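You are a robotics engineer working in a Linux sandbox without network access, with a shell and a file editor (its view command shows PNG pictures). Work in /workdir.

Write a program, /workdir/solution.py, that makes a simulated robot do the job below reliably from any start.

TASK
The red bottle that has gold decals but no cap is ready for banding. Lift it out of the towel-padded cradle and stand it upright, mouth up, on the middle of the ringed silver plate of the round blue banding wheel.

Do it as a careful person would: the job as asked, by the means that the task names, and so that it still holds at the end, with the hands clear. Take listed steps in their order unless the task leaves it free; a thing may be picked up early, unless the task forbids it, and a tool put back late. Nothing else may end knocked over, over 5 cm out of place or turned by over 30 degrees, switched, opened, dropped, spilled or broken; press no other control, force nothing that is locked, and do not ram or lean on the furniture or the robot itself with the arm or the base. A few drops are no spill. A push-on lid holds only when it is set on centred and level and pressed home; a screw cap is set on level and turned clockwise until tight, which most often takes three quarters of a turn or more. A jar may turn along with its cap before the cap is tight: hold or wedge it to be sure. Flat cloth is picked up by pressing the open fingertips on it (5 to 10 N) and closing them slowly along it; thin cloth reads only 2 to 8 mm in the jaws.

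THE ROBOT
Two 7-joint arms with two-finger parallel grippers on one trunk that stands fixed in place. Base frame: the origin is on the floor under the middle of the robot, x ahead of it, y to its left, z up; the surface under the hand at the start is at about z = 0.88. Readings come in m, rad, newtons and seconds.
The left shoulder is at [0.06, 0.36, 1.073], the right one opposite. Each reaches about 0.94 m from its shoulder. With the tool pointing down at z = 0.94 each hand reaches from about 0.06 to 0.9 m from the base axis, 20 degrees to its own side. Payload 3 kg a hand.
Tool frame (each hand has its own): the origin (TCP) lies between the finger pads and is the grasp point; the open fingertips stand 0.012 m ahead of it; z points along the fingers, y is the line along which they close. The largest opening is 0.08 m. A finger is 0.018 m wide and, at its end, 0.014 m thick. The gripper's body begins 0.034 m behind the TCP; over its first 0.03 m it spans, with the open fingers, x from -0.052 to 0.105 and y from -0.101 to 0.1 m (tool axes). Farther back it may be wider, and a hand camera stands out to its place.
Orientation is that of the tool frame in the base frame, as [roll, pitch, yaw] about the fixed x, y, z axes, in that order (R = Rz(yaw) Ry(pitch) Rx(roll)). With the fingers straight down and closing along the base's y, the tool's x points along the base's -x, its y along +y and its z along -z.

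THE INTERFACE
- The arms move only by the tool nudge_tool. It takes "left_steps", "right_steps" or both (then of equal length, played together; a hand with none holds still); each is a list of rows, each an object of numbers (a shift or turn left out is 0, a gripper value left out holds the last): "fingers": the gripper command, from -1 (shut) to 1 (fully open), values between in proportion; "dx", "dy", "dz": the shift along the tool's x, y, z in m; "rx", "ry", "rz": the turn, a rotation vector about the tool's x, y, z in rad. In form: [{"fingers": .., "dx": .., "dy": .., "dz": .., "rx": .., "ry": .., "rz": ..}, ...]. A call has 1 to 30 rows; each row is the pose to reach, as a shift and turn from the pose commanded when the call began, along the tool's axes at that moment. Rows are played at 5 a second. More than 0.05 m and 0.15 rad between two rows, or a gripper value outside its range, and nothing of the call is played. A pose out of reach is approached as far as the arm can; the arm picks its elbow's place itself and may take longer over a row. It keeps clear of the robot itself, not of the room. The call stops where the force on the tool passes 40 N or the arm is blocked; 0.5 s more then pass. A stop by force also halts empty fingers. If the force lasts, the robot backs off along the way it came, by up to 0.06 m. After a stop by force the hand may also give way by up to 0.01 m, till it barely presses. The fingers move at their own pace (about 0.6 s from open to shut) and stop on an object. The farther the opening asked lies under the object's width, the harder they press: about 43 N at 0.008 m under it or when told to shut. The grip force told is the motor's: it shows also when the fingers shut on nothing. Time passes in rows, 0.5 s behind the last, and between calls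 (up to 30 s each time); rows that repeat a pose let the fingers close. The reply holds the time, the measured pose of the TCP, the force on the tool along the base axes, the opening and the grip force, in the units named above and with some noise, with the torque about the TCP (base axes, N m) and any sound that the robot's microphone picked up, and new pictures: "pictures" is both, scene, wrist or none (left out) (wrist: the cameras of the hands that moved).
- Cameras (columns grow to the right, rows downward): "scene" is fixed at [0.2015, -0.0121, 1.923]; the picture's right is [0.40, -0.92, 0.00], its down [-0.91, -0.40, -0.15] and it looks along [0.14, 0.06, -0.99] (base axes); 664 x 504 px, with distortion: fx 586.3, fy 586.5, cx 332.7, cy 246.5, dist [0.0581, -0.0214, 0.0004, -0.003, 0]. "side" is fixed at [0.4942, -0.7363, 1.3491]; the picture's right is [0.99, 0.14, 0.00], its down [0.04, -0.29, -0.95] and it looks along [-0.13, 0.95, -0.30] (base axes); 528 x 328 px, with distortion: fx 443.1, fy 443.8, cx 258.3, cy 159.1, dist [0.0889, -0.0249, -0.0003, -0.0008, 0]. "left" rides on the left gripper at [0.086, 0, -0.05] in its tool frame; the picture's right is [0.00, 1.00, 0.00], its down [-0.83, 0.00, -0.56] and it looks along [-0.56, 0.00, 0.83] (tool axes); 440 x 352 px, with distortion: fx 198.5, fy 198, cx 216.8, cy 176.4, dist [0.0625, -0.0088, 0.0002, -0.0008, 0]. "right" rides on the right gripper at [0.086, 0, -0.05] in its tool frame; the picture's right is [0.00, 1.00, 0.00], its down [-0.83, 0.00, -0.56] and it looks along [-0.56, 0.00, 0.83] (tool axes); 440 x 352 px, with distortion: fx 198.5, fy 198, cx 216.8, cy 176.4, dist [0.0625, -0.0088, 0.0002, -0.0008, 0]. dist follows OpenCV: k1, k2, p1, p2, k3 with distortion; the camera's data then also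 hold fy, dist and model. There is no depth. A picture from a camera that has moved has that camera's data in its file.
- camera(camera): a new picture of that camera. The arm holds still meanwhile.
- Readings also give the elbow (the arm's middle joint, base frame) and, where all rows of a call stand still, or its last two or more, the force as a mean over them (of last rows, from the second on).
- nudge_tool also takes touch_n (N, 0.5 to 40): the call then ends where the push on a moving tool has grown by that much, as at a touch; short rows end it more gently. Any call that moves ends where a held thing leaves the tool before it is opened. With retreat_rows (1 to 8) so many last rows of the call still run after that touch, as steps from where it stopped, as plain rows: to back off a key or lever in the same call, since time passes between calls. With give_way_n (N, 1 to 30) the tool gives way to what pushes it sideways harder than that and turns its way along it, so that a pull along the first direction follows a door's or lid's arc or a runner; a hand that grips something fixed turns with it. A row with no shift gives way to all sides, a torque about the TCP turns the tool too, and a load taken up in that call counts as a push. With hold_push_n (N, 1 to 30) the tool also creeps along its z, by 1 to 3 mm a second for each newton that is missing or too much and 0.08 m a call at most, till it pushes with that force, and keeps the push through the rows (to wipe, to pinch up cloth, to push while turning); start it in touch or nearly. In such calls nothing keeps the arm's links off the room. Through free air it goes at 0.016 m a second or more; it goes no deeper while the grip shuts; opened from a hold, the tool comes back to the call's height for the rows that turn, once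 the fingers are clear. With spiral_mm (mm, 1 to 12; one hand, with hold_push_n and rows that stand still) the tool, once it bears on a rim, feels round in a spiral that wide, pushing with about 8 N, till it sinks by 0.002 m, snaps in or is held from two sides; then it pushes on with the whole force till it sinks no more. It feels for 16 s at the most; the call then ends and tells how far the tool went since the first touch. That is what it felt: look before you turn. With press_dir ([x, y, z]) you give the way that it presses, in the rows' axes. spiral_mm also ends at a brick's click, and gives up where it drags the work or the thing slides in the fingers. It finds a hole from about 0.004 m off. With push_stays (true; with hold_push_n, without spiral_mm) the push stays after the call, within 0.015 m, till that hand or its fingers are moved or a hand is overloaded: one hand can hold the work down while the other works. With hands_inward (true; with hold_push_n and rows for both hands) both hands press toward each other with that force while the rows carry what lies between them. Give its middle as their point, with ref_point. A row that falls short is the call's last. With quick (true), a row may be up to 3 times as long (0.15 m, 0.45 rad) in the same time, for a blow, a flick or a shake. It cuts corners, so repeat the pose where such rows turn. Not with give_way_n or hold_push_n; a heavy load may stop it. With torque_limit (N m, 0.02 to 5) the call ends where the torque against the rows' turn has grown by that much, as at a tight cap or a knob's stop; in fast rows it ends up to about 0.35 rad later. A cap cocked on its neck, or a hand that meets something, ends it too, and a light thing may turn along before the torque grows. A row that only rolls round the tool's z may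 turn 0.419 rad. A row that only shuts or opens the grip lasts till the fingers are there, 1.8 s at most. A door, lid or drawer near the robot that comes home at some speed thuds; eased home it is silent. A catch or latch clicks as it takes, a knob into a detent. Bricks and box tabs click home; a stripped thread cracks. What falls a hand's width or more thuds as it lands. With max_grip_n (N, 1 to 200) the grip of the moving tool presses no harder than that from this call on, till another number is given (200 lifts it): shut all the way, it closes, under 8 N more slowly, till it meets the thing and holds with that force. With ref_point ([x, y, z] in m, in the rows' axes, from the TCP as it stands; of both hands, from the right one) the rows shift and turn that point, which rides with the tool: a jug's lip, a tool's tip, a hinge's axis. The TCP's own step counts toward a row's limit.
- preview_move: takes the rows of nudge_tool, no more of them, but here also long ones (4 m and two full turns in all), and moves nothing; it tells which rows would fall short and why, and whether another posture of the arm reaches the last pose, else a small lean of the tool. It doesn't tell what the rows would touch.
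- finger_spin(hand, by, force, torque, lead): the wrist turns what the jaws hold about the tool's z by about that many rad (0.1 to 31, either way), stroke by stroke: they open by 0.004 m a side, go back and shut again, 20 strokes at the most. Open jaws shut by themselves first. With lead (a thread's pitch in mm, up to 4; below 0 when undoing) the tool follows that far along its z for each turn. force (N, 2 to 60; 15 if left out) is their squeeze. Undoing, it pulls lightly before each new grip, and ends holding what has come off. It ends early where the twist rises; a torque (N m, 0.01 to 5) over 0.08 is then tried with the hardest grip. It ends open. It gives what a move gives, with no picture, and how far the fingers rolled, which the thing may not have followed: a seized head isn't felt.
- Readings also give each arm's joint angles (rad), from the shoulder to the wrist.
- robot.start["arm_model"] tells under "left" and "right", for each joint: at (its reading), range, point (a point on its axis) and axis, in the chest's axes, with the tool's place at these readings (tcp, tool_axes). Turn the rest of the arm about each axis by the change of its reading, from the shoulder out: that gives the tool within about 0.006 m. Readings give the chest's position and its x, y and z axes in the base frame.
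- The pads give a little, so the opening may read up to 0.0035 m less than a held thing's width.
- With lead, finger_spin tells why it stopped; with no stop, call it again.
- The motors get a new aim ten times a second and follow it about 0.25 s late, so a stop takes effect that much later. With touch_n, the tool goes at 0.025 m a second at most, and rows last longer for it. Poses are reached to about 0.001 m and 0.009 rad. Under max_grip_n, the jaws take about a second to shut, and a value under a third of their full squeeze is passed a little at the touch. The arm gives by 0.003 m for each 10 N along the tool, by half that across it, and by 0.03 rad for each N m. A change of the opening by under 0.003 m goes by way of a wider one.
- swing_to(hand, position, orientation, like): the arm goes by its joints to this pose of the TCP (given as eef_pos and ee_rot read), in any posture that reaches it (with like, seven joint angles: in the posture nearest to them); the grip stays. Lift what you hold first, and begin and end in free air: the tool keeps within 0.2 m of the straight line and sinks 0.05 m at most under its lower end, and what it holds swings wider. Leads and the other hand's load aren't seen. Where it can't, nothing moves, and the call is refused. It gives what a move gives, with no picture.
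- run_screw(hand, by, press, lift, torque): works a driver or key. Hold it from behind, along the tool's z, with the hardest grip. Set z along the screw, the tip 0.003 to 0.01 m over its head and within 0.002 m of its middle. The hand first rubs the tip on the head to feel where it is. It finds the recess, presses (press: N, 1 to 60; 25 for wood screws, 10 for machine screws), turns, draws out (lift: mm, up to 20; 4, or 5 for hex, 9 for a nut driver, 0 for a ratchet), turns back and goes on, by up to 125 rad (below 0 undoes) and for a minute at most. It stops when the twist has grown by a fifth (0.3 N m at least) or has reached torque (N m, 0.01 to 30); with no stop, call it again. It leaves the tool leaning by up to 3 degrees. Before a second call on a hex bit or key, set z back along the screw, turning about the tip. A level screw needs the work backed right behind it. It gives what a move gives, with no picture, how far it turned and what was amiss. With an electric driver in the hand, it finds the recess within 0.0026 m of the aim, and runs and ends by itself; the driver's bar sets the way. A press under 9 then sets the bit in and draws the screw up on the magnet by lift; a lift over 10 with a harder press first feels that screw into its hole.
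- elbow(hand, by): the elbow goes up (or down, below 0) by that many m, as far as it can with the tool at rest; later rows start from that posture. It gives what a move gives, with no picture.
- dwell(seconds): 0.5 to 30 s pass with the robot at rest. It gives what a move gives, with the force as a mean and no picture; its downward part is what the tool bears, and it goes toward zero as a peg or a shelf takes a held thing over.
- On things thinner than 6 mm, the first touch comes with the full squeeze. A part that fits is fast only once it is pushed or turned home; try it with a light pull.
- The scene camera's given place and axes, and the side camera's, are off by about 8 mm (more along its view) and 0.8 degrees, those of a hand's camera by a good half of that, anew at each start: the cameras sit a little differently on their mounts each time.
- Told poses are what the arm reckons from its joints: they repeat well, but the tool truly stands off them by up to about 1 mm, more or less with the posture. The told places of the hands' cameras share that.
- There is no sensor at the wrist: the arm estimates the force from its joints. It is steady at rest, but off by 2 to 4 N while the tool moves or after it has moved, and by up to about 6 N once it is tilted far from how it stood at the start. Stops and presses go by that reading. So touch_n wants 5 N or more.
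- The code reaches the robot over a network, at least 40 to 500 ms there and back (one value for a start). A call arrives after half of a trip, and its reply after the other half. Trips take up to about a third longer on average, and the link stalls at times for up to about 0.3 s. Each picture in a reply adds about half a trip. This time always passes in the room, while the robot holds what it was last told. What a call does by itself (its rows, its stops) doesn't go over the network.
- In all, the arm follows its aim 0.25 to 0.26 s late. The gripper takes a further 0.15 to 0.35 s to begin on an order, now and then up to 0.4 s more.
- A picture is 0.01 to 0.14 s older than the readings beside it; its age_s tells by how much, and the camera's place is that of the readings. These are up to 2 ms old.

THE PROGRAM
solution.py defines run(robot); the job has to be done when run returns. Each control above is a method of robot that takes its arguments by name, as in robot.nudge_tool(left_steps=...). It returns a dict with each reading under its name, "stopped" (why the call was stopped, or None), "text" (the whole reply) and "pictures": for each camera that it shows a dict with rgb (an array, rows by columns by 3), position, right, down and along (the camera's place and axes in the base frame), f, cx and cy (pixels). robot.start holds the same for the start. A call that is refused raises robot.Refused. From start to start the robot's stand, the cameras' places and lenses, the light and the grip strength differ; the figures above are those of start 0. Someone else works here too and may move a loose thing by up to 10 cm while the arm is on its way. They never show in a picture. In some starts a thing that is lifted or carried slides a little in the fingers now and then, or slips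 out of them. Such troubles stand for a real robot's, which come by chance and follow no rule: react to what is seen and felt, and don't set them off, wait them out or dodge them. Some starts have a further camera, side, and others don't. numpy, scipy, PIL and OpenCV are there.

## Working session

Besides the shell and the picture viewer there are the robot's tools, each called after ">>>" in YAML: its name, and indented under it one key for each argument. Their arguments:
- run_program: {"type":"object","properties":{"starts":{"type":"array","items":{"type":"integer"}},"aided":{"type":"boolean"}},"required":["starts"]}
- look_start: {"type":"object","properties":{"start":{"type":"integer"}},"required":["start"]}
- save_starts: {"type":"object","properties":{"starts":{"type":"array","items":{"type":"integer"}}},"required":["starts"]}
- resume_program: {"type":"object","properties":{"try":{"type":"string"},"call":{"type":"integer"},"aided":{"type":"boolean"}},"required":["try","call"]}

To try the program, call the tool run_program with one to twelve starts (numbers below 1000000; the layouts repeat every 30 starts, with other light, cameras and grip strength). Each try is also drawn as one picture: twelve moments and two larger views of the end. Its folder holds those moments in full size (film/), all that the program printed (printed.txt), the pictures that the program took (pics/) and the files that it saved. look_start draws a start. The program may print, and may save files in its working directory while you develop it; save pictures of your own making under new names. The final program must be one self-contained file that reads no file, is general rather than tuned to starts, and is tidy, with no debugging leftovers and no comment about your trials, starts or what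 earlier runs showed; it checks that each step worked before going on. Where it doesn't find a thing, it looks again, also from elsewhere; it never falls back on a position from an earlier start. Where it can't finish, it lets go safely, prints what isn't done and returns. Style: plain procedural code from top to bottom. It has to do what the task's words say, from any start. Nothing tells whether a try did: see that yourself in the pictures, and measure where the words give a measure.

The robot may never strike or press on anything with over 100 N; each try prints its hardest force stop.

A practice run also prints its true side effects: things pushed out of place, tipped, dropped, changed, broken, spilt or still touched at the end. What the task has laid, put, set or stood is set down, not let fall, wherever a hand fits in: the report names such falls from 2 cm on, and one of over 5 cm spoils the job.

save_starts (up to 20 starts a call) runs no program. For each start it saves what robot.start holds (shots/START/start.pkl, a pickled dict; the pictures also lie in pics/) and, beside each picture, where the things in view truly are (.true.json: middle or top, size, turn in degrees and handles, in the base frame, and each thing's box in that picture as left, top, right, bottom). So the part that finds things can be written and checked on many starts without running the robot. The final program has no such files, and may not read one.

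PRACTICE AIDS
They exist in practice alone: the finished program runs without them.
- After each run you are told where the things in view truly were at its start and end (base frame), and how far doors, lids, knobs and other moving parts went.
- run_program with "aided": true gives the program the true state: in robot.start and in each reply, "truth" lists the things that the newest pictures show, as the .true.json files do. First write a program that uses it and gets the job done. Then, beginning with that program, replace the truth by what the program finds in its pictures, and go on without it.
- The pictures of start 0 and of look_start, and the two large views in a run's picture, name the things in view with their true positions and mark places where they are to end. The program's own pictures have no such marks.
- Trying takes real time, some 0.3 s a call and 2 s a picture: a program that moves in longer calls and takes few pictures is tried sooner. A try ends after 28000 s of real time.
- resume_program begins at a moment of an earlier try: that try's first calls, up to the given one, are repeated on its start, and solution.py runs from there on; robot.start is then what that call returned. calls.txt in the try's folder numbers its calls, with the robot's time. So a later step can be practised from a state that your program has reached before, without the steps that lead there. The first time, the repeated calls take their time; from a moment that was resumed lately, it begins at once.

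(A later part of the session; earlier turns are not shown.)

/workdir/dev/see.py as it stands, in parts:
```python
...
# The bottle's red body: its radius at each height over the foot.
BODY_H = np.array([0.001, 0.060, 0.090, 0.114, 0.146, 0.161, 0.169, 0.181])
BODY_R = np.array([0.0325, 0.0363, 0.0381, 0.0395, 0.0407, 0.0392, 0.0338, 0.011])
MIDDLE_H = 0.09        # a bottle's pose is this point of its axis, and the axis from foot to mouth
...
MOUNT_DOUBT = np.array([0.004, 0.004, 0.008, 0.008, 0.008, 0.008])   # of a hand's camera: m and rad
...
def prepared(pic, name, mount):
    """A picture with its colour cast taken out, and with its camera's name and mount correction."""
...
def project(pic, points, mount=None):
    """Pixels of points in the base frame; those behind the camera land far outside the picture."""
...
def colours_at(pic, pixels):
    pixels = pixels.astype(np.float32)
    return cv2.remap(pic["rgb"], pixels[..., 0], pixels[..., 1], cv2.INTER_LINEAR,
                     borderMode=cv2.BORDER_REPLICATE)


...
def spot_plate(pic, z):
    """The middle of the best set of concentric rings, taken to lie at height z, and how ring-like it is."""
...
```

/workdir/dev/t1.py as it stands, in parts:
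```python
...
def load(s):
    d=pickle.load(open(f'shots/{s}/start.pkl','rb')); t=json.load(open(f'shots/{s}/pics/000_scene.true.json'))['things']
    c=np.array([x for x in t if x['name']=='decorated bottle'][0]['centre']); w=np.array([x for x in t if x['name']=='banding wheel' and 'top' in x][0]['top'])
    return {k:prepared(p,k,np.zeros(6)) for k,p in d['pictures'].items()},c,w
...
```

```bash
cd /workdir && cat dev/lib.py dev/e3.py && cat dev/t2.py && cat dev/t1.py
```

```text
import numpy as np, cv2, pickle
from scipy.spatial.transform import Rotation as Rot
np.set_printoptions(precision=4,suppress=True,linewidth=200)
S={}
def unit(v):
    v=np.asarray(v,float); return v/np.linalg.norm(v)
def frame(z,x):
    z=unit(z); x=unit(np.asarray(x,float)-z*np.dot(x,z)); return np.c_[x,np.cross(z,x),z]
def pose(h):
    r=S['r']; return np.array(r[h+'_eef_pos']),Rot.from_euler('xyz',r[h+'_ee_rot']).as_matrix()
def keep(r):
    S['r']={**S.get('r',{}),**r}
    return r
def show(h,tag=''):
    r=S['r']; print(tag,h,'t',r['time_s'],'p',r[h+'_eef_pos'],'rot',r[h+'_ee_rot'],'F',r[h+'_wrist_force'],'M',r[h+'_moment'],'w',r[h+'_grip_width'],'g',r[h+'_grip_force'],'q',r[h+'_joint angles'],'stop',r['stopped'])
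def move(robot,h,p,R=None,step=0.035,turn=0.12,fingers=None,**kw):
    p0,R0=pose(h)
    if R is None: R=R0
    rv=Rot.from_matrix(R0.T@R).as_rotvec(); d=np.asarray(p)-p0
    n=max(1,int(np.ceil(max(np.linalg.norm(d)/step,np.linalg.norm(rv)/turn))))
    way=[(p0+d*k/n,R0@Rot.from_rotvec(rv*k/n).as_matrix()) for k in range(1,n+1)]
    for i in range(0,n,29):
        p0,R0=pose(h); rows=[]
        for q,Q in way[i:i+29]:
            row=dict(zip(('dx','dy','dz','rx','ry','rz'),map(float,np.r_[R0.T@(q-p0),Rot.from_matrix(R0.T@Q).as_rotvec()])))
            if fingers is not None: row['fingers']=fingers
            rows.append(row)
        r=keep(robot.nudge_tool(**{h+'_steps':rows},**kw))
        if r['stopped']: break
    return r
CAMP=np.array([0.086,0,-0.05]); CAMZ=unit([-0.5636,0,0.826])
def view(target,dist,look,xdir):
    # tool pose whose camera looks along `look` at target; xdir is roughly the tool's x
    Cb=frame(look,xdir); Ct=frame(CAMZ,[1,0,0]); R=Cb@Ct.T
    return np.asarray(target)-dist*unit(look)-R@CAMP,R
PICS=[]
def snap(robot,cam,tag=''):
    r=keep(robot.camera(camera=cam)); p=dict(r['pictures'][cam]); p['tag']=tag; p['cam']=cam; p['truth']=r.get('truth')
    p['state']={k:v for k,v in S['r'].items() if k not in('pictures','truth','text')}
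    PICS.append(p); pickle.dump(PICS,open('pics.pkl','wb')); return p
def thing(r,name):
    T=r['truth']
    T=T['things'] if isinstance(T,dict) and 'things' in T else T
    return [x for x in T if x['name']==name][0]
LOG=[]
def tb(tag=''):
    r=S['r']; p,R=pose('right'); o=[tag,r['time_s'],'w',r['right_grip_width'],'g',r['right_grip_force'],'F',r['right_wrist_force'],'M',r['right_moment']]
    for x in r['truth']:
        if x['name']=='decorated bottle': o+=['c',x['centre'],'rel',np.round(R.T@(np.array(x['centre'])-p),4),'tilt',x['tilt']]
        if x['name']=='banding wheel' and 'top' in x: o+=['wh',x['top']]; S['w']=np.array(x['top'])
    o+=[r['stopped']]
    if 'sound' in r['text'] or 'hear' in r['text']: o+=[r['text'][-300:]]
    open('log.txt','a').write(' '.join(map(str,o))+'\n')
def hold(robot,h,n,f,**kw):
    return keep(robot.nudge_tool(**{h+'_steps':[{'fingers':f}]*n},**kw))
def down(yaw): return frame([0,0,-1],[np.cos(yaw),np.sin(yaw),0])
def hover(t,dist,R): return t-dist*(R@CAMZ)-R@CAMP
def run(robot):
    keep(robot.start); h='right'; tb('start'); w=S['w']
    c=np.array(thing(robot.start,'decorated bottle')['centre'])
    move(robot,'left',hover(w,0.33,down(np.pi)),down(np.pi)); snap(robot,'left','L1'); tb('L1')
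    p,R=view(w,0.31,[0,0,-1],[-1,0,0]); move(robot,'left',p,R); snap(robot,'left','L2'); tb('L2')
    move(robot,'left',hover(w,0.40,down(np.pi/2)),down(np.pi/2)); snap(robot,'left','L3'); tb('L3')
    move(robot,h,hover(c,0.28,down(3.6)),down(3.6)); snap(robot,h,'R1'); tb('R1')
    move(robot,h,hover(c,0.24,down(4.9)),down(4.9)); snap(robot,h,'R2'); tb('R2')
    c=np.array(thing(S['r'],'decorated bottle')['centre'])
    e,y=np.radians([16.6,-1.7]); a=np.array([np.cos(e)*np.cos(y),np.cos(e)*np.sin(y),np.sin(e)]); n=unit(np.array([0,0,1])-a*a[2]); G=frame(-n,a)
    hg=0.08; g=c+(hg-0.102)*a
    move(robot,h,g+0.11*n,G); snap(robot,h,'R3'); tb('R3')
    move(robot,h,g+0.04*n,G,step=0.02); snap(robot,h,'R4'); tb('R4')
    d=0.005
    move(robot,h,g+d*n,G,step=0.004,touch_n=10); tb('in')
    hold(robot,h,1,-1); tb('shut'); snap(robot,h,'shut')
    for z in (0.02,0.05,0.09):
        move(robot,h,g+d*n+[0,0,z],G,step=0.01); tb('lift')
    snap(robot,h,'lift')
    U=frame([1,0,0],[0,0,1])
    move(robot,h,g+[0,0.05,0.11],U,step=0.02,turn=0.08); tb('up'); snap(robot,h,'up'); snap(robot,'left','up'); tb('up')
    p=pose(h)[0]
    for k in (1,2,3):
        t=S['w']+[0,0,hg]-d*U[:,2]
        move(robot,h,p+(t+[0,0,0.035]-p)*k/3,U,step=0.02); tb('carry')
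    snap(robot,'left','over'); snap(robot,h,'over'); snap(robot,'scene','over'); tb('over')
    if S['r']['right_grip_width']<0.06: return
    move(robot,h,t-[0,0,0.01],U,step=0.003,touch_n=8); tb('down'); keep(robot.dwell(seconds=0.6)); tb('down'); snap(robot,'left','down')
    hold(robot,h,3,1); tb('open')
    move(robot,h,pose(h)[0]-0.08*U[:,2],U,step=0.01); snap(robot,'left','end'); snap(robot,h,'end'); tb('end')
import sys,pickle,json,time; sys.path.insert(0,'dev')
from see import *
np.set_printoptions(precision=1,suppress=True,linewidth=200)
def tru(p):
    b=[x for x in p['truth'] if x['name']=='decorated bottle']
    return np.array(b[0]['centre'])
A0=unit([ 0.9589,-0.0245,0.2828])
def draw(p,m,a):
    pts,px,nr=outline(p,m,frame_round(a)); off,cl=red_edges(p,px,nr,4)
    v=cv2.resize(np.clip(p['rgb'][:,:,::-1],0,255).astype(np.uint8),None,fx=1.1,fy=1.1,interpolation=cv2.INTER_CUBIC)
    for q,c in zip(px,cl): cv2.circle(v,tuple(((q+.5)*1.1).astype(int)),1,(0,255,0) if c else (255,255,0),-1)
    return v
def err(m,a,c,A): return '%s %s'%(1000*(m+.012*a-c),np.degrees(np.cross(A,a)))
if __name__=='__main__':
  ims=[]
  for s in (0,2,3,4,5,6,7,8):
    P=pickle.load(open(f'runs/006_start{s}/pics.pkl','rb')); M={k:np.zeros(6) for k in('left','right','scene')}
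    P={(p['cam'],p['tag']):prepared(p,p['cam'],M[p['cam']]) for p in P}
    c=tru(P['right','R1'])+[.0003,-.0004,-.0005]
    b=spot_bottles(P['right','R1'])[0]; m,a=b['middle'],b['axis']; print(s,'spot',err(m,a,c,A0),round(b['matched'],2),end=' ')
    V=[P['right','R1']]
    for t in ('R2','R3','R4'):
        V.append(P['right',t]); m,a,q=fit_bottle(V,m,a,0.02,calibrate=t=='R3'); print('|',t,err(m,a,c,A0),round(q,2),end=' ')
    print(M['right']*1000)
    if s in (2,4,8): ims.append(np.hstack([draw(p,m,a) for p in V]))
  cv2.imwrite('dev/v.png',np.vstack(ims))
import sys,pickle,json,time; sys.path.insert(0,'dev')
from see import *
np.set_printoptions(precision=3,suppress=True,linewidth=200)
def load(s):
    d=pickle.load(open(f'shots/{s}/start.pkl','rb')); t=json.load(open(f'shots/{s}/pics/000_scene.true.json'))['things']
    c=np.array([x for x in t if x['name']=='decorated bottle'][0]['centre']); w=np.array([x for x in t if x['name']=='banding wheel' and 'top' in x][0]['top'])
    return {k:prepared(p,k,np.zeros(6)) for k,p in d['pictures'].items()},c,w
if __name__=='__main__':
  for s in range(40):
    P,c,w=load(s); o=f'{s:2d}'; t=time.time()
    for k in ('scene','side'):
        B=spot_bottles(P[k]); o+=f' |{k[:2]} {len(B)}'
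        for b in B[:1]: o+=' e%3d a%3d m%.2f g%.2f %d'%(1000*np.linalg.norm(b['middle']+.012*b['axis']-c),np.degrees(angle_between(b['axis'],[.958,-.028,.286])),b['matched'],cover(P[k],b['middle'],b['axis'])[1],b['on_towel'])
    o+=' r%d'%len(spot_bottles(P['right']))
    for k in ('scene','side','left','right'):
        m,sc=spot_plate(P[k],0.943); o+=' |%3d %.2f'%(1000*np.linalg.norm(m-w),sc)
    print(o,'%.1fs'%(time.time()-t))
```

View /workdir/start0/pics/000_scene.png

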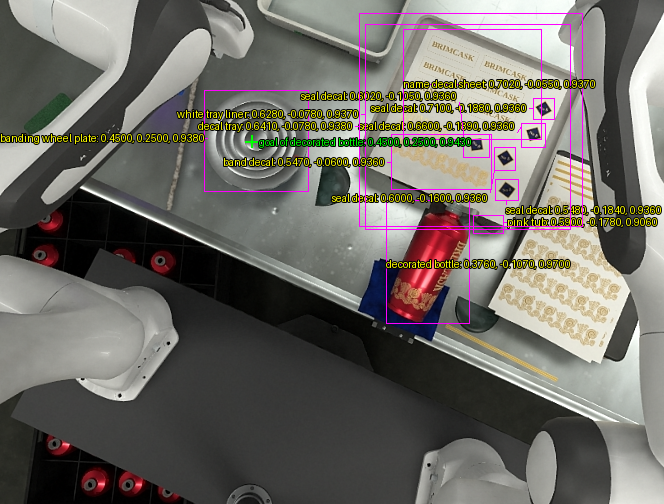

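View /workdir/runs/006_start7/film.png

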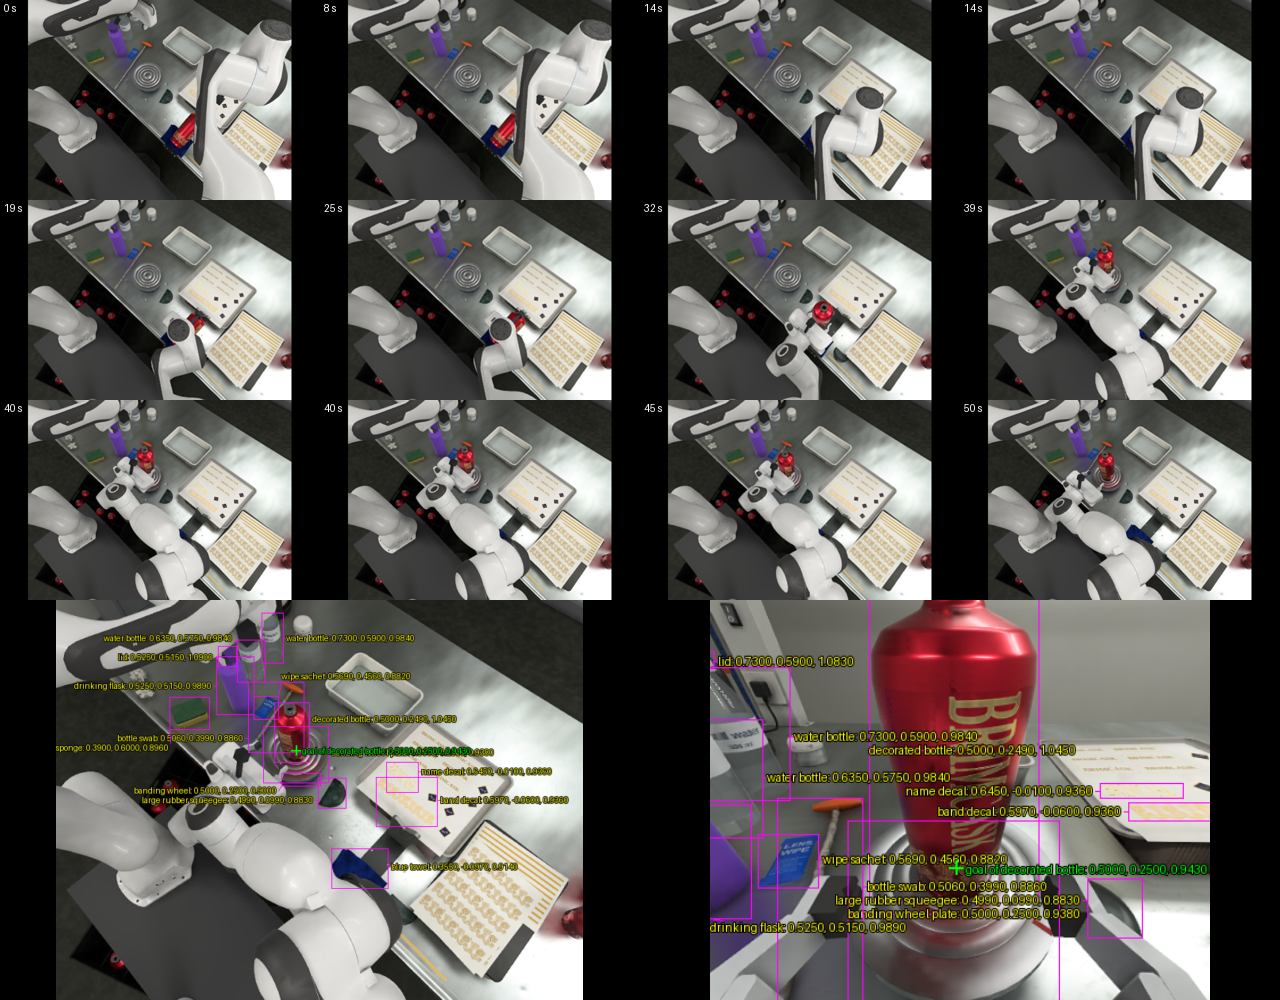

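```bash
cd /workdir && cat runs/006_start7/log.txt; cat runs/006_start7/calls.txt | head -60; cat dev/kin.py; cat shots/3/pics/000_scene.true.json | python3 -c "
import json,sys
d=json.load(sys.stdin)
for k in d:
    if k!='things': print(k,d[k])
for t in d['things']: print(t)"
```

```text
start 0.0 w 0.08 g 0.0 F [0.0, 0.0, 0.0] M [0.0, 0.0, 0.0] c [0.426, -0.107, 0.97] rel [0.1234 0.0278 0.2808] tilt 73 wh [0.5, 0.25, 0.943] None
L1 1.9 w 0.08 g 0.0 F [2.6, -1.3, 1.0] M [0.15, 0.08, -0.03] c [0.426, -0.107, 0.97] rel [0.1236 0.0278 0.2806] tilt 73 wh [0.5, 0.25, 0.943] None
L2 4.1 w 0.08 g 0.0 F [0.5, -0.6, -0.7] M [0.06, -0.1, 0.05] c [0.426, -0.107, 0.97] rel [0.1237 0.0279 0.2807] tilt 73 wh [0.5, 0.25, 0.943] None
L3 8.0 w 0.08 g 0.0 F [-0.1, -0.7, 0.9] M [-0.04, -0.21, -0.04] c [0.426, -0.107, 0.97] rel [0.1233 0.0278 0.2808] tilt 73 wh [0.5, 0.25, 0.943] None
R1 10.4 w 0.08 g 0.0 F [1.0, -1.1, 1.0] M [0.04, -0.1, 0.17] c [0.426, -0.107, 0.97] rel [-0.0713  0.0006  0.1806] tilt 73 wh [0.5, 0.25, 0.943] None
R2 13.7 w 0.08 g 0.0 F [-0.7, -1.2, 0.8] M [0.11, -0.28, -0.01] c [0.426, -0.107, 0.97] rel [-0.0491 -0.0008  0.1489] tilt 73 wh [0.5, 0.25, 0.943] None
R3 17.1 w 0.08 g 0.1 F [1.1, 0.0, 1.2] M [0.06, 0.01, 0.06] c [0.426, -0.107, 0.97] rel [ 0.022  -0.0003  0.1101] tilt 73 wh [0.5, 0.25, 0.943] None
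R4 19.0 w 0.08 g 0.1 F [0.5, -0.1, 0.2] M [0.05, -0.09, 0.04] c [0.426, -0.107, 0.97] rel [ 0.0219 -0.0004  0.0389] tilt 73 wh [0.5, 0.25, 0.943] None
in 21.8 w 0.08 g 0.0 F [-0.6, -0.1, -0.3] M [-0.03, -0.16, 0.12] c [0.426, -0.107, 0.97] rel [0.0217 0.0005 0.0053] tilt 73 wh [0.5, 0.25, 0.943] None
shut 23.4 w 0.0762 g 36.5 F [-0.3, 0.3, 0.0] M [-0.12, -0.21, 0.09] c [0.426, -0.107, 0.97] rel [0.0219 0.0003 0.0053] tilt 73 wh [0.5, 0.25, 0.943] None
lift 24.9 w 0.0762 g 36.4 F [0.8, 0.0, -4.6] M [-0.11, -0.16, 0.05] c [0.426, -0.107, 0.99] rel [ 0.0218 -0.0002  0.0051] tilt 73 wh [0.5, 0.25, 0.943] None
lift 26.2 w 0.0762 g 36.0 F [0.5, 0.1, -5.3] M [0.0, -0.09, 0.05] c [0.426, -0.107, 1.019] rel [0.022  0.0001 0.0061] tilt 73 wh [0.5, 0.25, 0.943] None
lift 27.9 w 0.0762 g 35.9 F [1.5, -2.1, -5.2] M [0.28, -0.06, 0.15] c [0.426, -0.106, 1.06] rel [ 0.0222 -0.0006  0.0053] tilt 73 wh [0.5, 0.25, 0.943] None
up 32.2 w 0.0762 g 36.2 F [-1.8, 0.9, -4.6] M [-0.08, -0.34, 0.09] c [0.411, -0.055, 1.095] rel [ 0.0215 -0.0004  0.0059] tilt 0 wh [0.5, 0.25, 0.943] None
up 32.2 w 0.0762 g 36.2 F [-1.8, 0.9, -4.6] M [-0.08, -0.34, 0.09] c [0.411, -0.055, 1.096] rel [ 0.0225 -0.0004  0.0059] tilt 0 wh [0.5, 0.25, 0.943] None
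carry 34.8 w 0.0762 g 36.2 F [-1.5, -0.2, -5.8] M [-0.08, -0.52, 0.36] c [0.441, 0.046, 1.09] rel [ 0.0218 -0.0001  0.0056] tilt 0 wh [0.5, 0.25, 0.943] None
carry 36.7 w 0.0762 g 35.5 F [-3.3, -0.7, -4.8] M [-0.13, -0.43, 0.31] c [0.471, 0.149, 1.086] rel [ 0.0225 -0.0007  0.0059] tilt 0 wh [0.5, 0.25, 0.943] None
carry 38.6 w 0.0762 g 36.2 F [-2.0, -0.5, -5.5] M [-0.08, -0.56, 0.39] c [0.501, 0.249, 1.079] rel [ 0.0217 -0.0002  0.0059] tilt 0 wh [0.5, 0.25, 0.943] None
over 38.6 w 0.0762 g 36.2 F [-2.0, -0.5, -5.5] M [-0.08, -0.56, 0.39] c [0.501, 0.249, 1.079] rel [ 0.0217 -0.0002  0.0059] tilt 0 wh [0.5, 0.25, 0.943] None
down 43.3 w 0.0762 g 35.9 F [-1.5, 1.1, -3.6] M [-0.13, -0.46, 0.3] c [0.502, 0.251, 1.046] rel [ 0.0227 -0.0003  0.0061] tilt 0 wh [0.5, 0.25, 0.943] stopped in row 15 (right hand): the force on the tool changed by as much as was asked; the commanded pose now lies on the row's line, as far along as the tool got
down 44.6 w 0.0762 g 36.2 F [-1.6, 1.0, -4.4] M [-0.13, -0.4, 0.28] c [0.502, 0.251, 1.046] rel [ 0.0226 -0.0004  0.0061] tilt 0 wh [0.5, 0.25, 0.943] None
open 46.2 w 0.08 g 0.0 F [-1.5, 0.3, -0.7] M [-0.01, -0.36, 0.3] c [0.502, 0.249, 1.046] rel [0.0226 0.0014 0.0059] tilt 0 wh [0.5, 0.25, 0.943] None
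end 48.8 w 0.08 g 0.1 F [0.0, 0.9, 0.2] M [-0.16, -0.27, 0.21] c [0.5, 0.249, 1.045] rel [0.0219 0.001  0.0849] tilt 0 wh [0.5, 0.25, 0.943] None
1 1.9 s nudge_tool
2 2.1 s camera
3 4.1 s nudge_tool
4 4.3 s camera
5 8.0 s nudge_tool
6 8.2 s camera
7 10.4 s nudge_tool
8 10.7 s camera
9 13.7 s nudge_tool
10 13.9 s camera
11 17.1 s nudge_tool
12 17.4 s camera
13 19.0 s nudge_tool
14 19.2 s camera
15 21.8 s nudge_tool
16 23.4 s nudge_tool
17 23.7 s camera
18 24.9 s nudge_tool
19 26.2 s nudge_tool
20 27.9 s nudge_tool
21 28.2 s camera
22 32.2 s nudge_tool
23 32.4 s camera
24 32.8 s camera
25 34.8 s nudge_tool
26 36.7 s nudge_tool
27 38.6 s nudge_tool
28 38.8 s camera
29 39.2 s camera
30 39.5 s camera
31 43.3 s nudge_tool
32 44.6 s dwell
33 44.8 s camera
34 46.2 s nudge_tool
35 48.8 s nudge_tool
36 49.0 s camera
37 49.3 s camera
import pickle,numpy as np
from scipy.spatial.transform import Rotation as Rot
from scipy.optimize import least_squares
D=pickle.load(open('/workdir/shots/0/start.pkl','rb'))
CH=np.array([0,0,1.073])
def fk(hand,q):
    m=D['arm_model'][hand]
    R=np.eye(3); t=np.zeros(3); pts=[]; axs=[]
    for i in range(7):
        p=np.array(m['point'][i]); a=np.array(m['axis'][i]); a=a/np.linalg.norm(a)
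        pts.append(R@p+t+CH); axs.append(R@a)
        Ri=Rot.from_rotvec(a*(q[i]-m['at'][i])).as_matrix()
        t=R@(p-Ri@p)+t; R=R@Ri
    return R@np.array(m['tcp'])+t+CH, R@np.array(m['tool_axes']).T, np.array(pts), np.array(axs)
def lim(hand): return np.array(D['arm_model'][hand]['range'])
def ik(hand,p,R,q0,w=0.003):
    L=lim(hand)
    def f(q):
        a,b,_,_=fk(hand,q)
        return np.r_[a-p,0.3*Rot.from_matrix(b@R.T).as_rotvec(),w*(q-q0)]
    r=least_squares(f,np.clip(q0,L[:,0]+1e-3,L[:,1]-1e-3),bounds=(L[:,0],L[:,1]))
    return r.x,np.linalg.norm(r.fun[:6])
def frame(z,x):
    z=np.array(z,float); z/=np.linalg.norm(z); x=np.array(x,float); x=x-z*(x@z); x/=np.linalg.norm(x)
    return np.c_[x,np.cross(z,x),z]
time_s 0.0
{'name': 'decorated bottle', 'centre': [0.376, -0.107, 0.97], 'size': [0.082, 0.082, 0.204], 'yaw': -65.0, 'tilt': 73, 'foot_top_z': [0.887, 1.053], 'box': [408, 230, 478, 341]}
{'name': 'banding wheel', 'top': [0.45, 0.25, 0.943], 'size': [0.12, 0.12], 'yaw': -90.0}
{'name': 'lid', 'centre': [0.475, 0.515, 1.09], 'size': [0.046, 0.046, 0.022], 'yaw': -90.0, 'tilt': 0, 'foot_top_z': [1.079, 1.101], 'box': [37, 329, 60, 351]}
{'name': 'lid', 'centre': [0.585, 0.575, 1.083], 'size': [0.032, 0.032, 0.016], 'yaw': -90.0, 'tilt': 0, 'foot_top_z': [1.075, 1.091], 'box': [-8, 287, 19, 309]}
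{'name': 'lid', 'centre': [0.68, 0.59, 1.083], 'size': [0.032, 0.032, 0.016], 'yaw': -50.0, 'tilt': 0, 'foot_top_z': [1.075, 1.091]}
{'name': 'drinking flask', 'centre': [0.475, 0.515, 0.989], 'size': [0.068, 0.068, 0.218], 'yaw': -90.0, 'tilt': 0, 'foot_top_z': [0.88, 1.098]}
{'name': 'seal decal', 'centre': [0.6, -0.16, 0.936], 'corners': [[0.62, -0.174, 0.937], [0.614, -0.14, 0.936], [0.58, -0.146, 0.936], [0.586, -0.18, 0.936]], 'top_z': 0.937, 'own_corners': [[0.58, -0.146, 0.936], [0.586, -0.18, 0.936], [0.62, -0.174, 0.937], [0.614, -0.14, 0.936]], 'lies_open': 1.0, 'box': [399, 181, 418, 196]}
{'name': 'seal decal', 'centre': [0.602, -0.105, 0.936], 'corners': [[0.623, -0.093, 0.936], [0.59, -0.085, 0.937], [0.581, -0.117, 0.937], [0.614, -0.126, 0.936]], 'top_z': 0.937, 'own_corners': [[0.59, -0.085, 0.937], [0.581, -0.117, 0.937], [0.614, -0.126, 0.936], [0.623, -0.093, 0.936]], 'lies_open': 1.0, 'box': [376, 189, 394, 204]}
{'name': 'seal decal', 'centre': [0.548, -0.184, 0.936], 'corners': [[0.571, -0.19, 0.937], [0.554, -0.161, 0.936], [0.525, -0.178, 0.937], [0.542, -0.207, 0.936]], 'top_z': 0.937, 'own_corners': [[0.525, -0.178, 0.937], [0.542, -0.207, 0.936], [0.571, -0.19, 0.937], [0.554, -0.161, 0.936]], 'lies_open': 1.0, 'box': [422, 194, 440, 213]}
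{'name': 'water bottle', 'centre': [0.585, 0.575, 0.984], 'size': [0.062, 0.062, 0.208], 'yaw': -90.0, 'tilt': 0, 'foot_top_z': [0.88, 1.088], 'box': [3, 293, 71, 342]}
{'name': 'white tray liner', 'centre': [0.628, -0.078, 0.937], 'corners': [[0.773, -0.213, 0.936], [0.773, 0.057, 0.936], [0.484, 0.057, 0.945], [0.484, -0.213, 0.946]], 'top_z': 0.946, 'own_corners': [[0.484, 0.057, 0.945], [0.484, -0.213, 0.946], [0.773, -0.213, 0.936], [0.773, 0.057, 0.936]], 'lies_open': 1.0, 'box': [283, 119, 459, 270]}
{'name': 'band decal', 'centre': [0.547, -0.06, 0.936], 'corners': [[0.567, -0.148, 0.937], [0.563, 0.028, 0.937], [0.527, 0.027, 0.937], [0.531, -0.149, 0.937]], 'top_z': 0.937, 'own_corners': [[0.527, 0.027, 0.937], [0.531, -0.149, 0.937], [0.567, -0.148, 0.937], [0.563, 0.028, 0.937]], 'lies_open': 1.0, 'box': [333, 203, 418, 248]}
{'name': 'decal tray', 'centre': [0.641, -0.078, 0.938], 'size': [0.31, 0.29, 0.012], 'yaw': -90.0, 'tilt': 0, 'foot_top_z': [0.932, 0.944], 'box': [273, 110, 463, 268]}
{'name': 'seal decal', 'centre': [0.66, -0.189, 0.936], 'corners': [[0.679, -0.174, 0.937], [0.645, -0.17, 0.937], [0.641, -0.204, 0.936], [0.675, -0.208, 0.937]], 'top_z': 0.937, 'own_corners': [[0.645, -0.17, 0.937], [0.641, -0.204, 0.936], [0.675, -0.208, 0.937], [0.679, -0.174, 0.937]], 'lies_open': 1.0, 'box': [400, 154, 418, 170]}
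{'name': 'name decal', 'centre': [0.595, -0.01, 0.936], 'corners': [[0.614, 0.034, 0.936], [0.582, 0.036, 0.936], [0.576, -0.054, 0.936], [0.608, -0.056, 0.937]], 'top_z': 0.937, 'own_corners': [[0.576, -0.054, 0.936], [0.608, -0.056, 0.937], [0.614, 0.034, 0.936], [0.582, 0.036, 0.936]], 'lies_open': 1.0, 'box': [321, 202, 367, 226]}
{'name': 'pink tub', 'centre': [0.59, -0.178, 0.906], 'size': [0.092, 0.2, 0.052], 'yaw': -101.0, 'tilt': 180, 'foot_top_z': [0.88, 0.932], 'box': [434, 226, 449, 242]}
```

```bash
cd /workdir && python3 - <<'E'
s=open('dev/see.py').read()
s=s.replace("BODY_H = np.array([0.001, 0.060, 0.090, 0.114, 0.146, 0.161, 0.169, 0.181])","BODY_H = np.array([0.0015, 0.030, 0.060, 0.090, 0.114, 0.146, 0.161, 0.170, 0.179])")
s=s.replace("BODY_R = np.array([0.0325, 0.0363, 0.0381, 0.0395, 0.0407, 0.0392, 0.0338, 0.011])","BODY_R = np.array([0.0330, 0.0359, 0.0377, 0.0390, 0.0401, 0.0410, 0.0395, 0.0338, 0.0134])")
open('dev/see.py','w').write(s)
E
python3 dev/t2.py; python3 dev/t1.py; nproc
```

```text
0 spot [-5.   1.8 12.3] [ 0.  -0.4 -0.1] 0.82 | R2 [ 0.1 -1.1  9.2] [ 0.1 -0.6 -0.4] 0.82 | R3 [ 0.3 -0.9 -1.3] [ 0.1 -0.4 -0.4] 0.84 | R4 [ 0.3 -1.  -1.7] [ 0.1 -0.4 -0.5] 0.8 [-3.  -4.  12.7  2.  -7.   3.9]
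2 spot [  4.    9.2 -11.1] [-0.  -0.5  0. ] 0.85 | R2 [ 2.4  5.  -8.9] [-0.2  0.8  0.6] 0.71 | R3 [ 0.1  1.2 -6.5] [ 0.  -0.1 -0.1] 0.8 | R4 [ 0.1  1.2 -6.4] [ 0.  -0.2 -0.1] 0.79 [-3.9 -1.9 -8.2  3.7 -5.5  1.4]
3 spot [ 0.3 -0.8 -0.8] [-0.1  1.1  0.3] 0.81 | R2 [-1.7 -0.6 -1. ] [ 0.  -0.2 -0.1] 0.83 | R3 [-1.6 -0.7  0.6] [-0.  -0.2  0.1] 0.82 | R4 [-1.7 -0.8  0.7] [-0.  -0.4  0.1] 0.8 [ 1.3 -1.4 -3.9 -3.6 -2.5 -1.9]
4 spot [-1.8 -4.   7.3] [ 0.   0.3 -0.1] 0.82 | R2 [ 0.3 -1.8  4.1] [ 0.2 -0.4 -0.6] 0.81 | R3 [ 0.4 -1.4  1.9] [ 0.1  0.1 -0.3] 0.82 | R4 [ 0.3 -1.5  2. ] [ 0.1 -0.3 -0.3] 0.78 [ 1.1  0.6  4.5  2.3 -0.3  0.5]
5 spot [-5.  -3.3  6.1] [-0.1 -0.4  0.2] 0.84 | R2 [ 0.9 -0.7  0.5] [-0.  -0.7  0.1] 0.76 | R3 [ 1.1 -0.1 -1.6] [-0.  -0.2  0.1] 0.81 | R4 [ 1.1 -0.2 -1.4] [-0.  -0.3  0.1] 0.77 [ 1.7  1.4  9.  -2.6 -7.1  4.2]
6 spot [-1.8 -2.8  3.5] [ 0.1  0.7 -0.2] 0.74 | R2 [-0.6 -1.5  0.8] [ 0.2 -0.4 -0.6] 0.78 | R3 [-0.5 -1.   0.2] [-0.   0.1  0.1] 0.77 | R4 [-0.6 -1.1  0.2] [-0.  -0.3  0.1] 0.74 [ 0.7  0.1  1.6 -1.  -0.1 -2.7]
7 spot [-0.1 -3.5  1.2] [0.  1.4 0.1] 0.76 | R2 [-0.4 -0.4 -0.3] [ 0.1 -0.1 -0.4] 0.78 | R3 [-0.7  0.2  1.9] [ 0.   0.3 -0.1] 0.77 | R4 [-0.8  0.1  2.2] [ 0.  -0.2 -0.1] 0.75 [ 3.7  1.8 -2.1  0.2 -2.  -0. ]
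8 spot [-7.  -4.3  9. ] [ 0.1  0.9 -0.4] 0.79 | R2 [ 0.  -1.9  3.3] [ 0.2 -0.  -0.8] 0.74 | R3 [ 0.2 -1.5  1.8] [ 0.1  0.3 -0.4] 0.78 | R4 [ 0.1 -1.6  1.7] [ 0.1 -0.2 -0.4] 0.77 [ 0.6  2.   8.9 -2.9 -5.7 -0.9]
 0 |sc 1 e 10 a  0 m0.86 g0.19 1 |si 1 e  6 a 27 m0.64 g0.27 1 r0 |  7 0.76 |  5 0.44 |  5 0.72 |587 0.23 0.4s
 1 |sc 1 e 22 a  1 m0.85 g0.19 1 |si 1 e 21 a 20 m0.74 g0.11 1 r0 | 14 0.69 |  7 0.80 |  4 0.56 |299 0.28 0.6s
 2 |sc 1 e 14 a 21 m0.80 g0.16 1 |si 1 e 16 a 18 m0.74 g0.10 1 r0 | 13 0.83 |  3 0.74 |  5 0.80 |284 0.28 0.5s
 3 |sc 1 e 16 a 11 m0.79 g0.17 1 |si 0 r0 | 14 0.71 | 10 0.72 |  8 0.36 |301 0.26 0.5s
 4 |sc 1 e 10 a  7 m0.83 g0.16 1 |si 1 e 23 a  9 m0.72 g0.10 1 r1 | 11 0.44 |  5 0.78 |  2 0.69 |  4 0.32 0.6s
 5 |sc 1 e 19 a 13 m0.80 g0.17 1 |si 1 e 11 a 18 m0.84 g0.36 1 r1 |  3 0.76 |130 0.39 |  1 0.82 |571 0.28 0.5s
 6 |sc 1 e 13 a 16 m0.72 g0.16 1 |si 1 e  9 a 16 m0.72 g0.10 1 r0 | 12 0.78 |  6 0.76 |  9 0.58 |289 0.27 0.5s
 7 |sc 1 e  9 a 14 m0.68 g0.19 1 |si 1 e 18 a 10 m0.73 g0.10 1 r1 |  4 0.76 | 10 0.78 |  4 0.71 |285 0.28 0.5s
 8 |sc 1 e 26 a  5 m0.75 g0.20 1 |si 1 e 12 a  6 m0.73 g0.35 1 r1 | 30 0.75 | 34 0.35 |  5 0.78 |  7 0.46 0.5s
 9 |sc 1 e 21 a 16 m0.82 g0.16 1 |si 1 e  8 a 22 m0.73 g0.09 1 r0 |  6 0.71 |  6 0.77 | 16 0.30 |289 0.26 0.5s
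10 |sc 1 e 13 a 13 m0.74 g0.17 1 |si 1 e  9 a 18 m0.59 g0.31 1 r1 | 16 0.77 | 13 0.35 |  4 0.68 |282 0.27 0.5s
11 |sc 1 e 11 a  1 m0.67 g0.12 1 |si 1 e 12 a 17 m0.74 g0.10 1 r1 | 12 0.65 | 13 0.82 |  5 0.68 |273 0.29 0.6s
12 |sc 1 e 14 a  1 m0.87 g0.13 1 |si 1 e 16 a 19 m0.74 g0.33 1 r0 | 14 0.64 |141 0.45 |  3 0.79 |290 0.25 0.5s
13 |sc 1 e 21 a  1 m0.88 g0.19 1 |si 1 e 11 a  9 m0.77 g0.34 1 r0 | 20 0.75 |140 0.41 |  1 0.69 |586 0.28 0.5s
14 |sc 1 e  8 a  1 m0.76 g0.12 1 |si 0 r0 |  0 0.65 |  4 0.76 |  7 0.66 |298 0.26 0.4s
15 |sc 1 e 20 a  3 m0.66 g0.16 1 |si 0 r1 | 23 0.77 |147 0.53 |  4 0.79 |285 0.26 0.5s
16 |sc 1 e 13 a  3 m0.66 g0.15 1 |si 1 e490 a 42 m0.31 g0.03 1 r2 | 17 0.71 | 11 0.69 |  8 0.79 |272 0.27 0.5s
17 |sc 1 e 14 a  1 m0.81 g0.16 1 |si 1 e 20 a 10 m0.76 g0.11 1 r1 | 14 0.77 |  8 0.71 |  1 0.73 |578 0.28 0.5s
18 |sc 1 e 10 a  0 m0.83 g0.18 1 |si 1 e 13 a  3 m0.81 g0.25 1 r1 | 11 0.73 | 19 0.49 |  8 0.68 |425 0.27 0.4s
19 |sc 1 e 10 a  1 m0.60 g0.16 1 |si 1 e  4 a  1 m0.81 g0.29 1 r0 | 14 0.75 |  6 0.41 |  5 0.76 |290 0.27 0.4s
20 |sc 1 e 24 a 15 m0.68 g0.18 1 |si 0 r0 | 16 0.78 | 11 0.74 |  5 0.72 |295 0.25 0.4s
21 |sc 1 e 16 a  2 m0.88 g0.14 1 |si 1 e 13 a 21 m0.82 g0.13 1 r1 | 16 0.67 |  8 0.76 |  3 0.72 |578 0.29 0.5s
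22 |sc 1 e 13 a 13 m0.91 g0.23 1 |si 1 e 12 a  6 m0.81 g0.32 1 r0 | 16 0.76 | 96 0.43 |  7 0.76 |292 0.25 0.5s
23 |sc 0 |si 1 e  9 a  2 m0.79 g0.28 1 r1 | 14 0.62 | 17 0.59 |  8 0.71 |  4 0.28 0.5s
24 |sc 1 e 21 a 24 m0.84 g0.14 1 |si 1 e 40 a 14 m0.78 g0.10 1 r1 | 19 0.82 | 11 0.72 |  5 0.63 |289 0.27 0.6s
25 |sc 1 e 12 a 16 m0.91 g0.23 1 |si 0 r1 | 11 0.78 |  7 0.69 | 12 0.72 |585 0.27 0.5s
26 |sc 1 e  5 a  0 m0.78 g0.17 1 |si 1 e 15 a 17 m0.76 g0.36 1 r1 |  7 0.74 |124 0.36 |  6 0.71 | 13 0.30 0.5s
27 |sc 1 e 13 a  2 m0.78 g0.16 1 |si 1 e 11 a 16 m0.74 g0.32 1 r1 |  7 0.62 | 16 0.32 |  1 0.71 |286 0.25 0.5s
28 |sc 0 |si 1 e 15 a 14 m0.73 g0.32 1 r1 |  9 0.72 | 10 0.40 |  2 0.74 |  4 0.28 0.5s
29 |sc 1 e  8 a 10 m0.72 g0.17 1 |si 1 e 15 a 14 m0.73 g0.32 1 r1 |  9 0.76 |  8 0.45 |  3 0.74 |  4 0.44 0.5s
30 |sc 1 e 14 a 13 m0.88 g0.23 1 |si 1 e 20 a 14 m0.75 g0.10 1 r0 | 11 0.73 | 11 0.81 | 12 0.39 |293 0.28 0.5s
31 |sc 1 e  8 a  3 m0.87 g0.19 1 |si 1 e 10 a 19 m0.69 g0.30 1 r1 |  5 0.75 | 24 0.50 | 11 0.46 |579 0.26 0.4s
32 |sc 1 e 17 a  7 m0.63 g0.05 1 |si 1 e 19 a 17 m0.79 g0.34 1 r1 |  6 0.67 |138 0.41 |  4 0.69 |  9 0.64 0.5s
33 |sc 1 e  9 a 15 m0.82 g0.16 1 |si 1 e  4 a  4 m0.81 g0.29 1 r1 |  8 0.69 | 14 0.45 |  5 0.75 | 10 0.26 0.4s
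34 |sc 1 e 30 a 23 m0.62 g0.19 1 |si 1 e  6 a 14 m0.76 g0.10 1 r2 | 17 0.73 |  6 0.78 |  3 0.70 | 12 0.33 0.5s
35 |sc 1 e133 a 90 m0.44 g0.21 1 |si 1 e  3 a 17 m0.79 g0.32 1 r1 | 14 0.65 |276 0.24 |  5 0.76 | 12 0.27 0.5s
36 |sc 1 e 14 a  5 m0.83 g0.17 1 |si 1 e  5 a 11 m0.77 g0.33 1 r0 | 14 0.73 |138 0.41 |  1 0.74 |287 0.27 0.4s
37 |sc 1 e 15 a 17 m0.76 g0.17 1 |si 1 e 19 a 16 m0.77 g0.34 1 r1 | 10 0.74 |140 0.42 |  9 0.50 |280 0.27 0.5s
38 |sc 1 e 13 a 14 m0.76 g0.18 1 |si 1 e 25 a 37 m0.66 g0.09 1 r0 | 10 0.74 | 11 0.78 |  6 0.75 |286 0.27 0.6s
39 |sc 1 e 24 a  1 m0.77 g0.15 1 |si 0 r1 | 12 0.70 | 20 0.72 |  6 0.73 |  8 0.41 0.4s
2
```

```bash
cd /workdir && python3 - <<'E'
import sys,pickle; sys.path.insert(0,'dev')
import numpy as np
np.set_printoptions(precision=3,suppress=True,linewidth=200)
D=pickle.load(open('shots/0/start.pkl','rb'))
print([k for k in D])
for h in ('left','right'): print(h,np.array(D['arm_model'][h]['range']).T, np.array(D['arm_model'][h]['point'][1]))
print({k:v for k,v in D['pictures']['left'].items() if k!='rgb'})
from see import *
def tri(pics,pix,guess,w=0.3):
    def f(x):
        return np.r_[np.concatenate([(project(p,x[:3],x[3:])-q)/w for p,q in zip(pics,pix)]),x[3:]/MOUNT_DOUBT,(x[2]-guess[2])/0.03]
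    r=least_squares(f,np.r_[guess,np.zeros(6)],x_scale=0.001); return r.x,r.fun
for s in (0,2,3,4,5,6,7,8):
    P=pickle.load(open(f'runs/006_start{s}/pics.pkl','rb')); M={k:np.zeros(6) for k in('left','right','scene')}
    P={(p['cam'],p['tag']):prepared(p,p['cam'],M[p['cam']]) for p in P}
    w=np.array([x for x in P['left','L1']['truth'] if x['name']=='banding wheel' and 'top' in x][0]['top'])
    V=[P['left',t] for t in ('L1','L2','L3')]
    S=[spot_plate(p,0.94) for p in V]; pix=[project(p,m) for p,(m,_) in zip(V,S)]
    x,f=tri(V,pix,S[0][0])
    o=''
    for t in ('up','over','down','end'):
        p=dict(P['left',t],mount=x[3:]); m,sc=spot_plate(p,x[2]); o+=' %s %s %.2f'%(t,np.round(1000*(m-x[:3])[:2],1),sc)
    print(s,np.round([q[1] for q in S],2),np.round(1000*(x[:3]-w),1),np.round(1000*x[3:],1),np.round(np.abs(f[:6]).max(),1),o)
E
```

```text
['stopped', 'text', 'time_s', 'left_eef_pos', 'left_ee_rot', 'left_wrist_force', 'left_moment', 'left_grip_width', 'left_grip_force', 'left_joint angles', 'left_elbow', 'right_eef_pos', 'right_ee_rot', 'right_wrist_force', 'right_moment', 'right_grip_width', 'right_grip_force', 'right_joint angles', 'right_elbow', 'chest position', 'chest axes', 'pictures', 'arm_model']
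left [[-2.862 -1.728 -2.862  0.105 -2.862 -0.576 -3.648]
 [ 2.862  1.728  2.862  3.037  2.862  3.124  2.077]] [0.06 0.36 0.  ]
right [[-2.862 -1.728 -2.862  0.105 -2.862 -0.576 -3.648]
 [ 2.862  1.728  2.862  3.037  2.862  3.124  2.077]] [ 0.06 -0.36  0.  ]
{'position': array([0.384, 0.321, 1.269]), 'right': array([-0.   ,  1.   ,  0.001]), 'down': array([ 0.826, -0.   ,  0.564]), 'along': array([ 0.564,  0.001, -0.826]), 'f': 198.5, 'cx': 216.8, 'cy': 176.4, 'fy': 198.0, 'dist': array([ 0.062, -0.009,  0.   , -0.001,  0.   ]), 'model': 'radial', 'age_s': 0.048}
0 [0.81 0.67 0.61] [ 3.9 -4.2 -0.5] [-2.3 -0.4 -0.1  1.   6.7  0.5] 3.8  up [-0.7  0.5] 0.62 over [7.9 5.2] 0.33 down [270.1  75.4] 0.29 end [8.7 4.6] 0.35
2 [0.85 0.68 0.75] [ 1.6 -3.3 -2.7] [-5.9  1.   0.4 -0.3 -2.5  0.5] 2.5  up [ 0.2 -0.5] 0.76 over [4.7 2.1] 0.40 down [266.8  71.8] 0.29 end [4.8 1.9] 0.40
3 [0.76 0.61 0.43] [ 6.5 -8.  -0.6] [ -7.8   8.4   4.7 -10.4   4.6   0.6] 5.8  up [ 0.3 -0.5] 0.43 over [260.4  71.6] 0.29 down [260.6  72.4] 0.29 end [-203.9   -4.6] 0.31
4 [0.76 0.64 0.51] [ 6.3 -5.3  1.5] [-4.6  4.4  0.4 -5.4  5.3  0.4] 4.1  up [-0.4 -1. ] 0.49 over [-1.1  4. ] 0.29 down [263.4  68.1] 0.29 end [-228.9   -4.2] 0.32
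5 [0.84 0.65 0.72] [ 3.3 -2.9 -3.2] [-3.5  1.7  1.6 -1.7  3.   0.1] 3.0  up [-0.9 -0.5] 0.70 over [6.9 3.8] 0.39 down [5.3 3.8] 0.30 end [7.2 2.8] 0.40
6 [0.83 0.66 0.63] [ 3.7 -6.5 -1.6] [-3.1  1.5 -1.2 -1.5  4.2  0.6] 3.1  up [-0.7 -0.5] 0.63 over [5.3 2.6] 0.39 down [268.1  79.2] 0.28 end [6.6 3.7] 0.36
7 [0.8  0.66 0.62] [ 1.7 -3.5 -2.1] [-2.7  3.4 -0.2 -4.4  4.5 -0. ] 3.5  up [-0.6 -0.8] 0.60 over [8.6 2.5] 0.33 down [270.  71.] 0.28 end [5.9 4.4] 0.34
8 [0.83 0.64 0.67] [ 3.1 -3.2 -1.7] [-3.5  5.4 -0.6 -7.1  2.5  1.2] 3.3  up [-0.3  0.2] 0.65 over [4.9 5.1] 0.33 down [268.3  69.1] 0.28 end [4.4 3.7] 0.37
```

```bash
cd /workdir && cat > dev/t4.py <<'E'
import sys,pickle; sys.path.insert(0,'dev')
import numpy as np
np.set_printoptions(precision=1,suppress=True,linewidth=200)
from see import *
rows=[]
for s in (0,2,3,4,5,6,7,8):
    P=pickle.load(open(f'runs/006_start{s}/pics.pkl','rb')); M={k:np.zeros(6) for k in('left','right','scene')}
    P={(p['cam'],p['tag']):prepared(p,p['cam'],M[p['cam']]) for p in P}
    w=np.array([x for x in P['left','L1']['truth'] if x['name']=='banding wheel' and 'top' in x][0]['top'])
    ims=[];o=''
    for t in ('L1','L2','L3','over'):
        p=P['left',t]; m,sc=spot_plate(p,0.943); o+=' %s'%(1000*(m-w)[:2])
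        span=np.arange(-0.1,0.1,0.0005); x,y=np.meshgrid(w[0]+span,w[1]-span)
        im=np.clip(colours_at(p,project(p,np.stack([x,y,0*x+0.943],-1))),0,255).astype(np.uint8)[:,:,::-1].copy()
        c=(int((m[0]-w[0]+.1)*2000),int((w[1]-m[1]+.1)*2000))
        cv2.circle(im,c,2,(0,0,255),-1)
        for r in (0.02,0.04,0.06): 
            for a in np.linspace(0,6.28,24): cv2.circle(im,(int(c[0]+2000*r*np.cos(a)),int(c[1]+2000*r*np.sin(a))),1,(0,255,0),-1)
        ims.append(im)
    print(s,o)
    if s in (0,3,7): rows.append(np.hstack(ims))
cv2.imwrite('dev/v.png',np.vstack(rows))
E
python3 dev/t4.py
```

```text
0  [ 4.4 -6. ] [ 4.6 -2.3] [ 3.6 -4.3] [11.8 -0.3]
2  [-1.7  2.2] [0.5 4.5] [ 8.6 -0.2] [12.9  2. ]
3  [-8.1 -4.6] [-5.8  1.3] [12.8  7.5] [270.8  77.7]
4  [-0.2 -4.5] [ 0.6 -0.5] [8.9 1.5] [270.6  69. ]
5  [-1.5 -1.8] [1.1 1.1] [5.7 2. ] [11.6  4.9]
6  [ 0.4 -6.2] [ 1.8 -3.2] [ 5.2 -2.9] [11.1  0.2]
7  [-5.5 -4. ] [-3.  -0.7] [2.7 4.1] [11.8  5.7]
8  [-7.3 -2.2] [-5.5  1.1] [5.5 7.7] [10.6 12.6]
```

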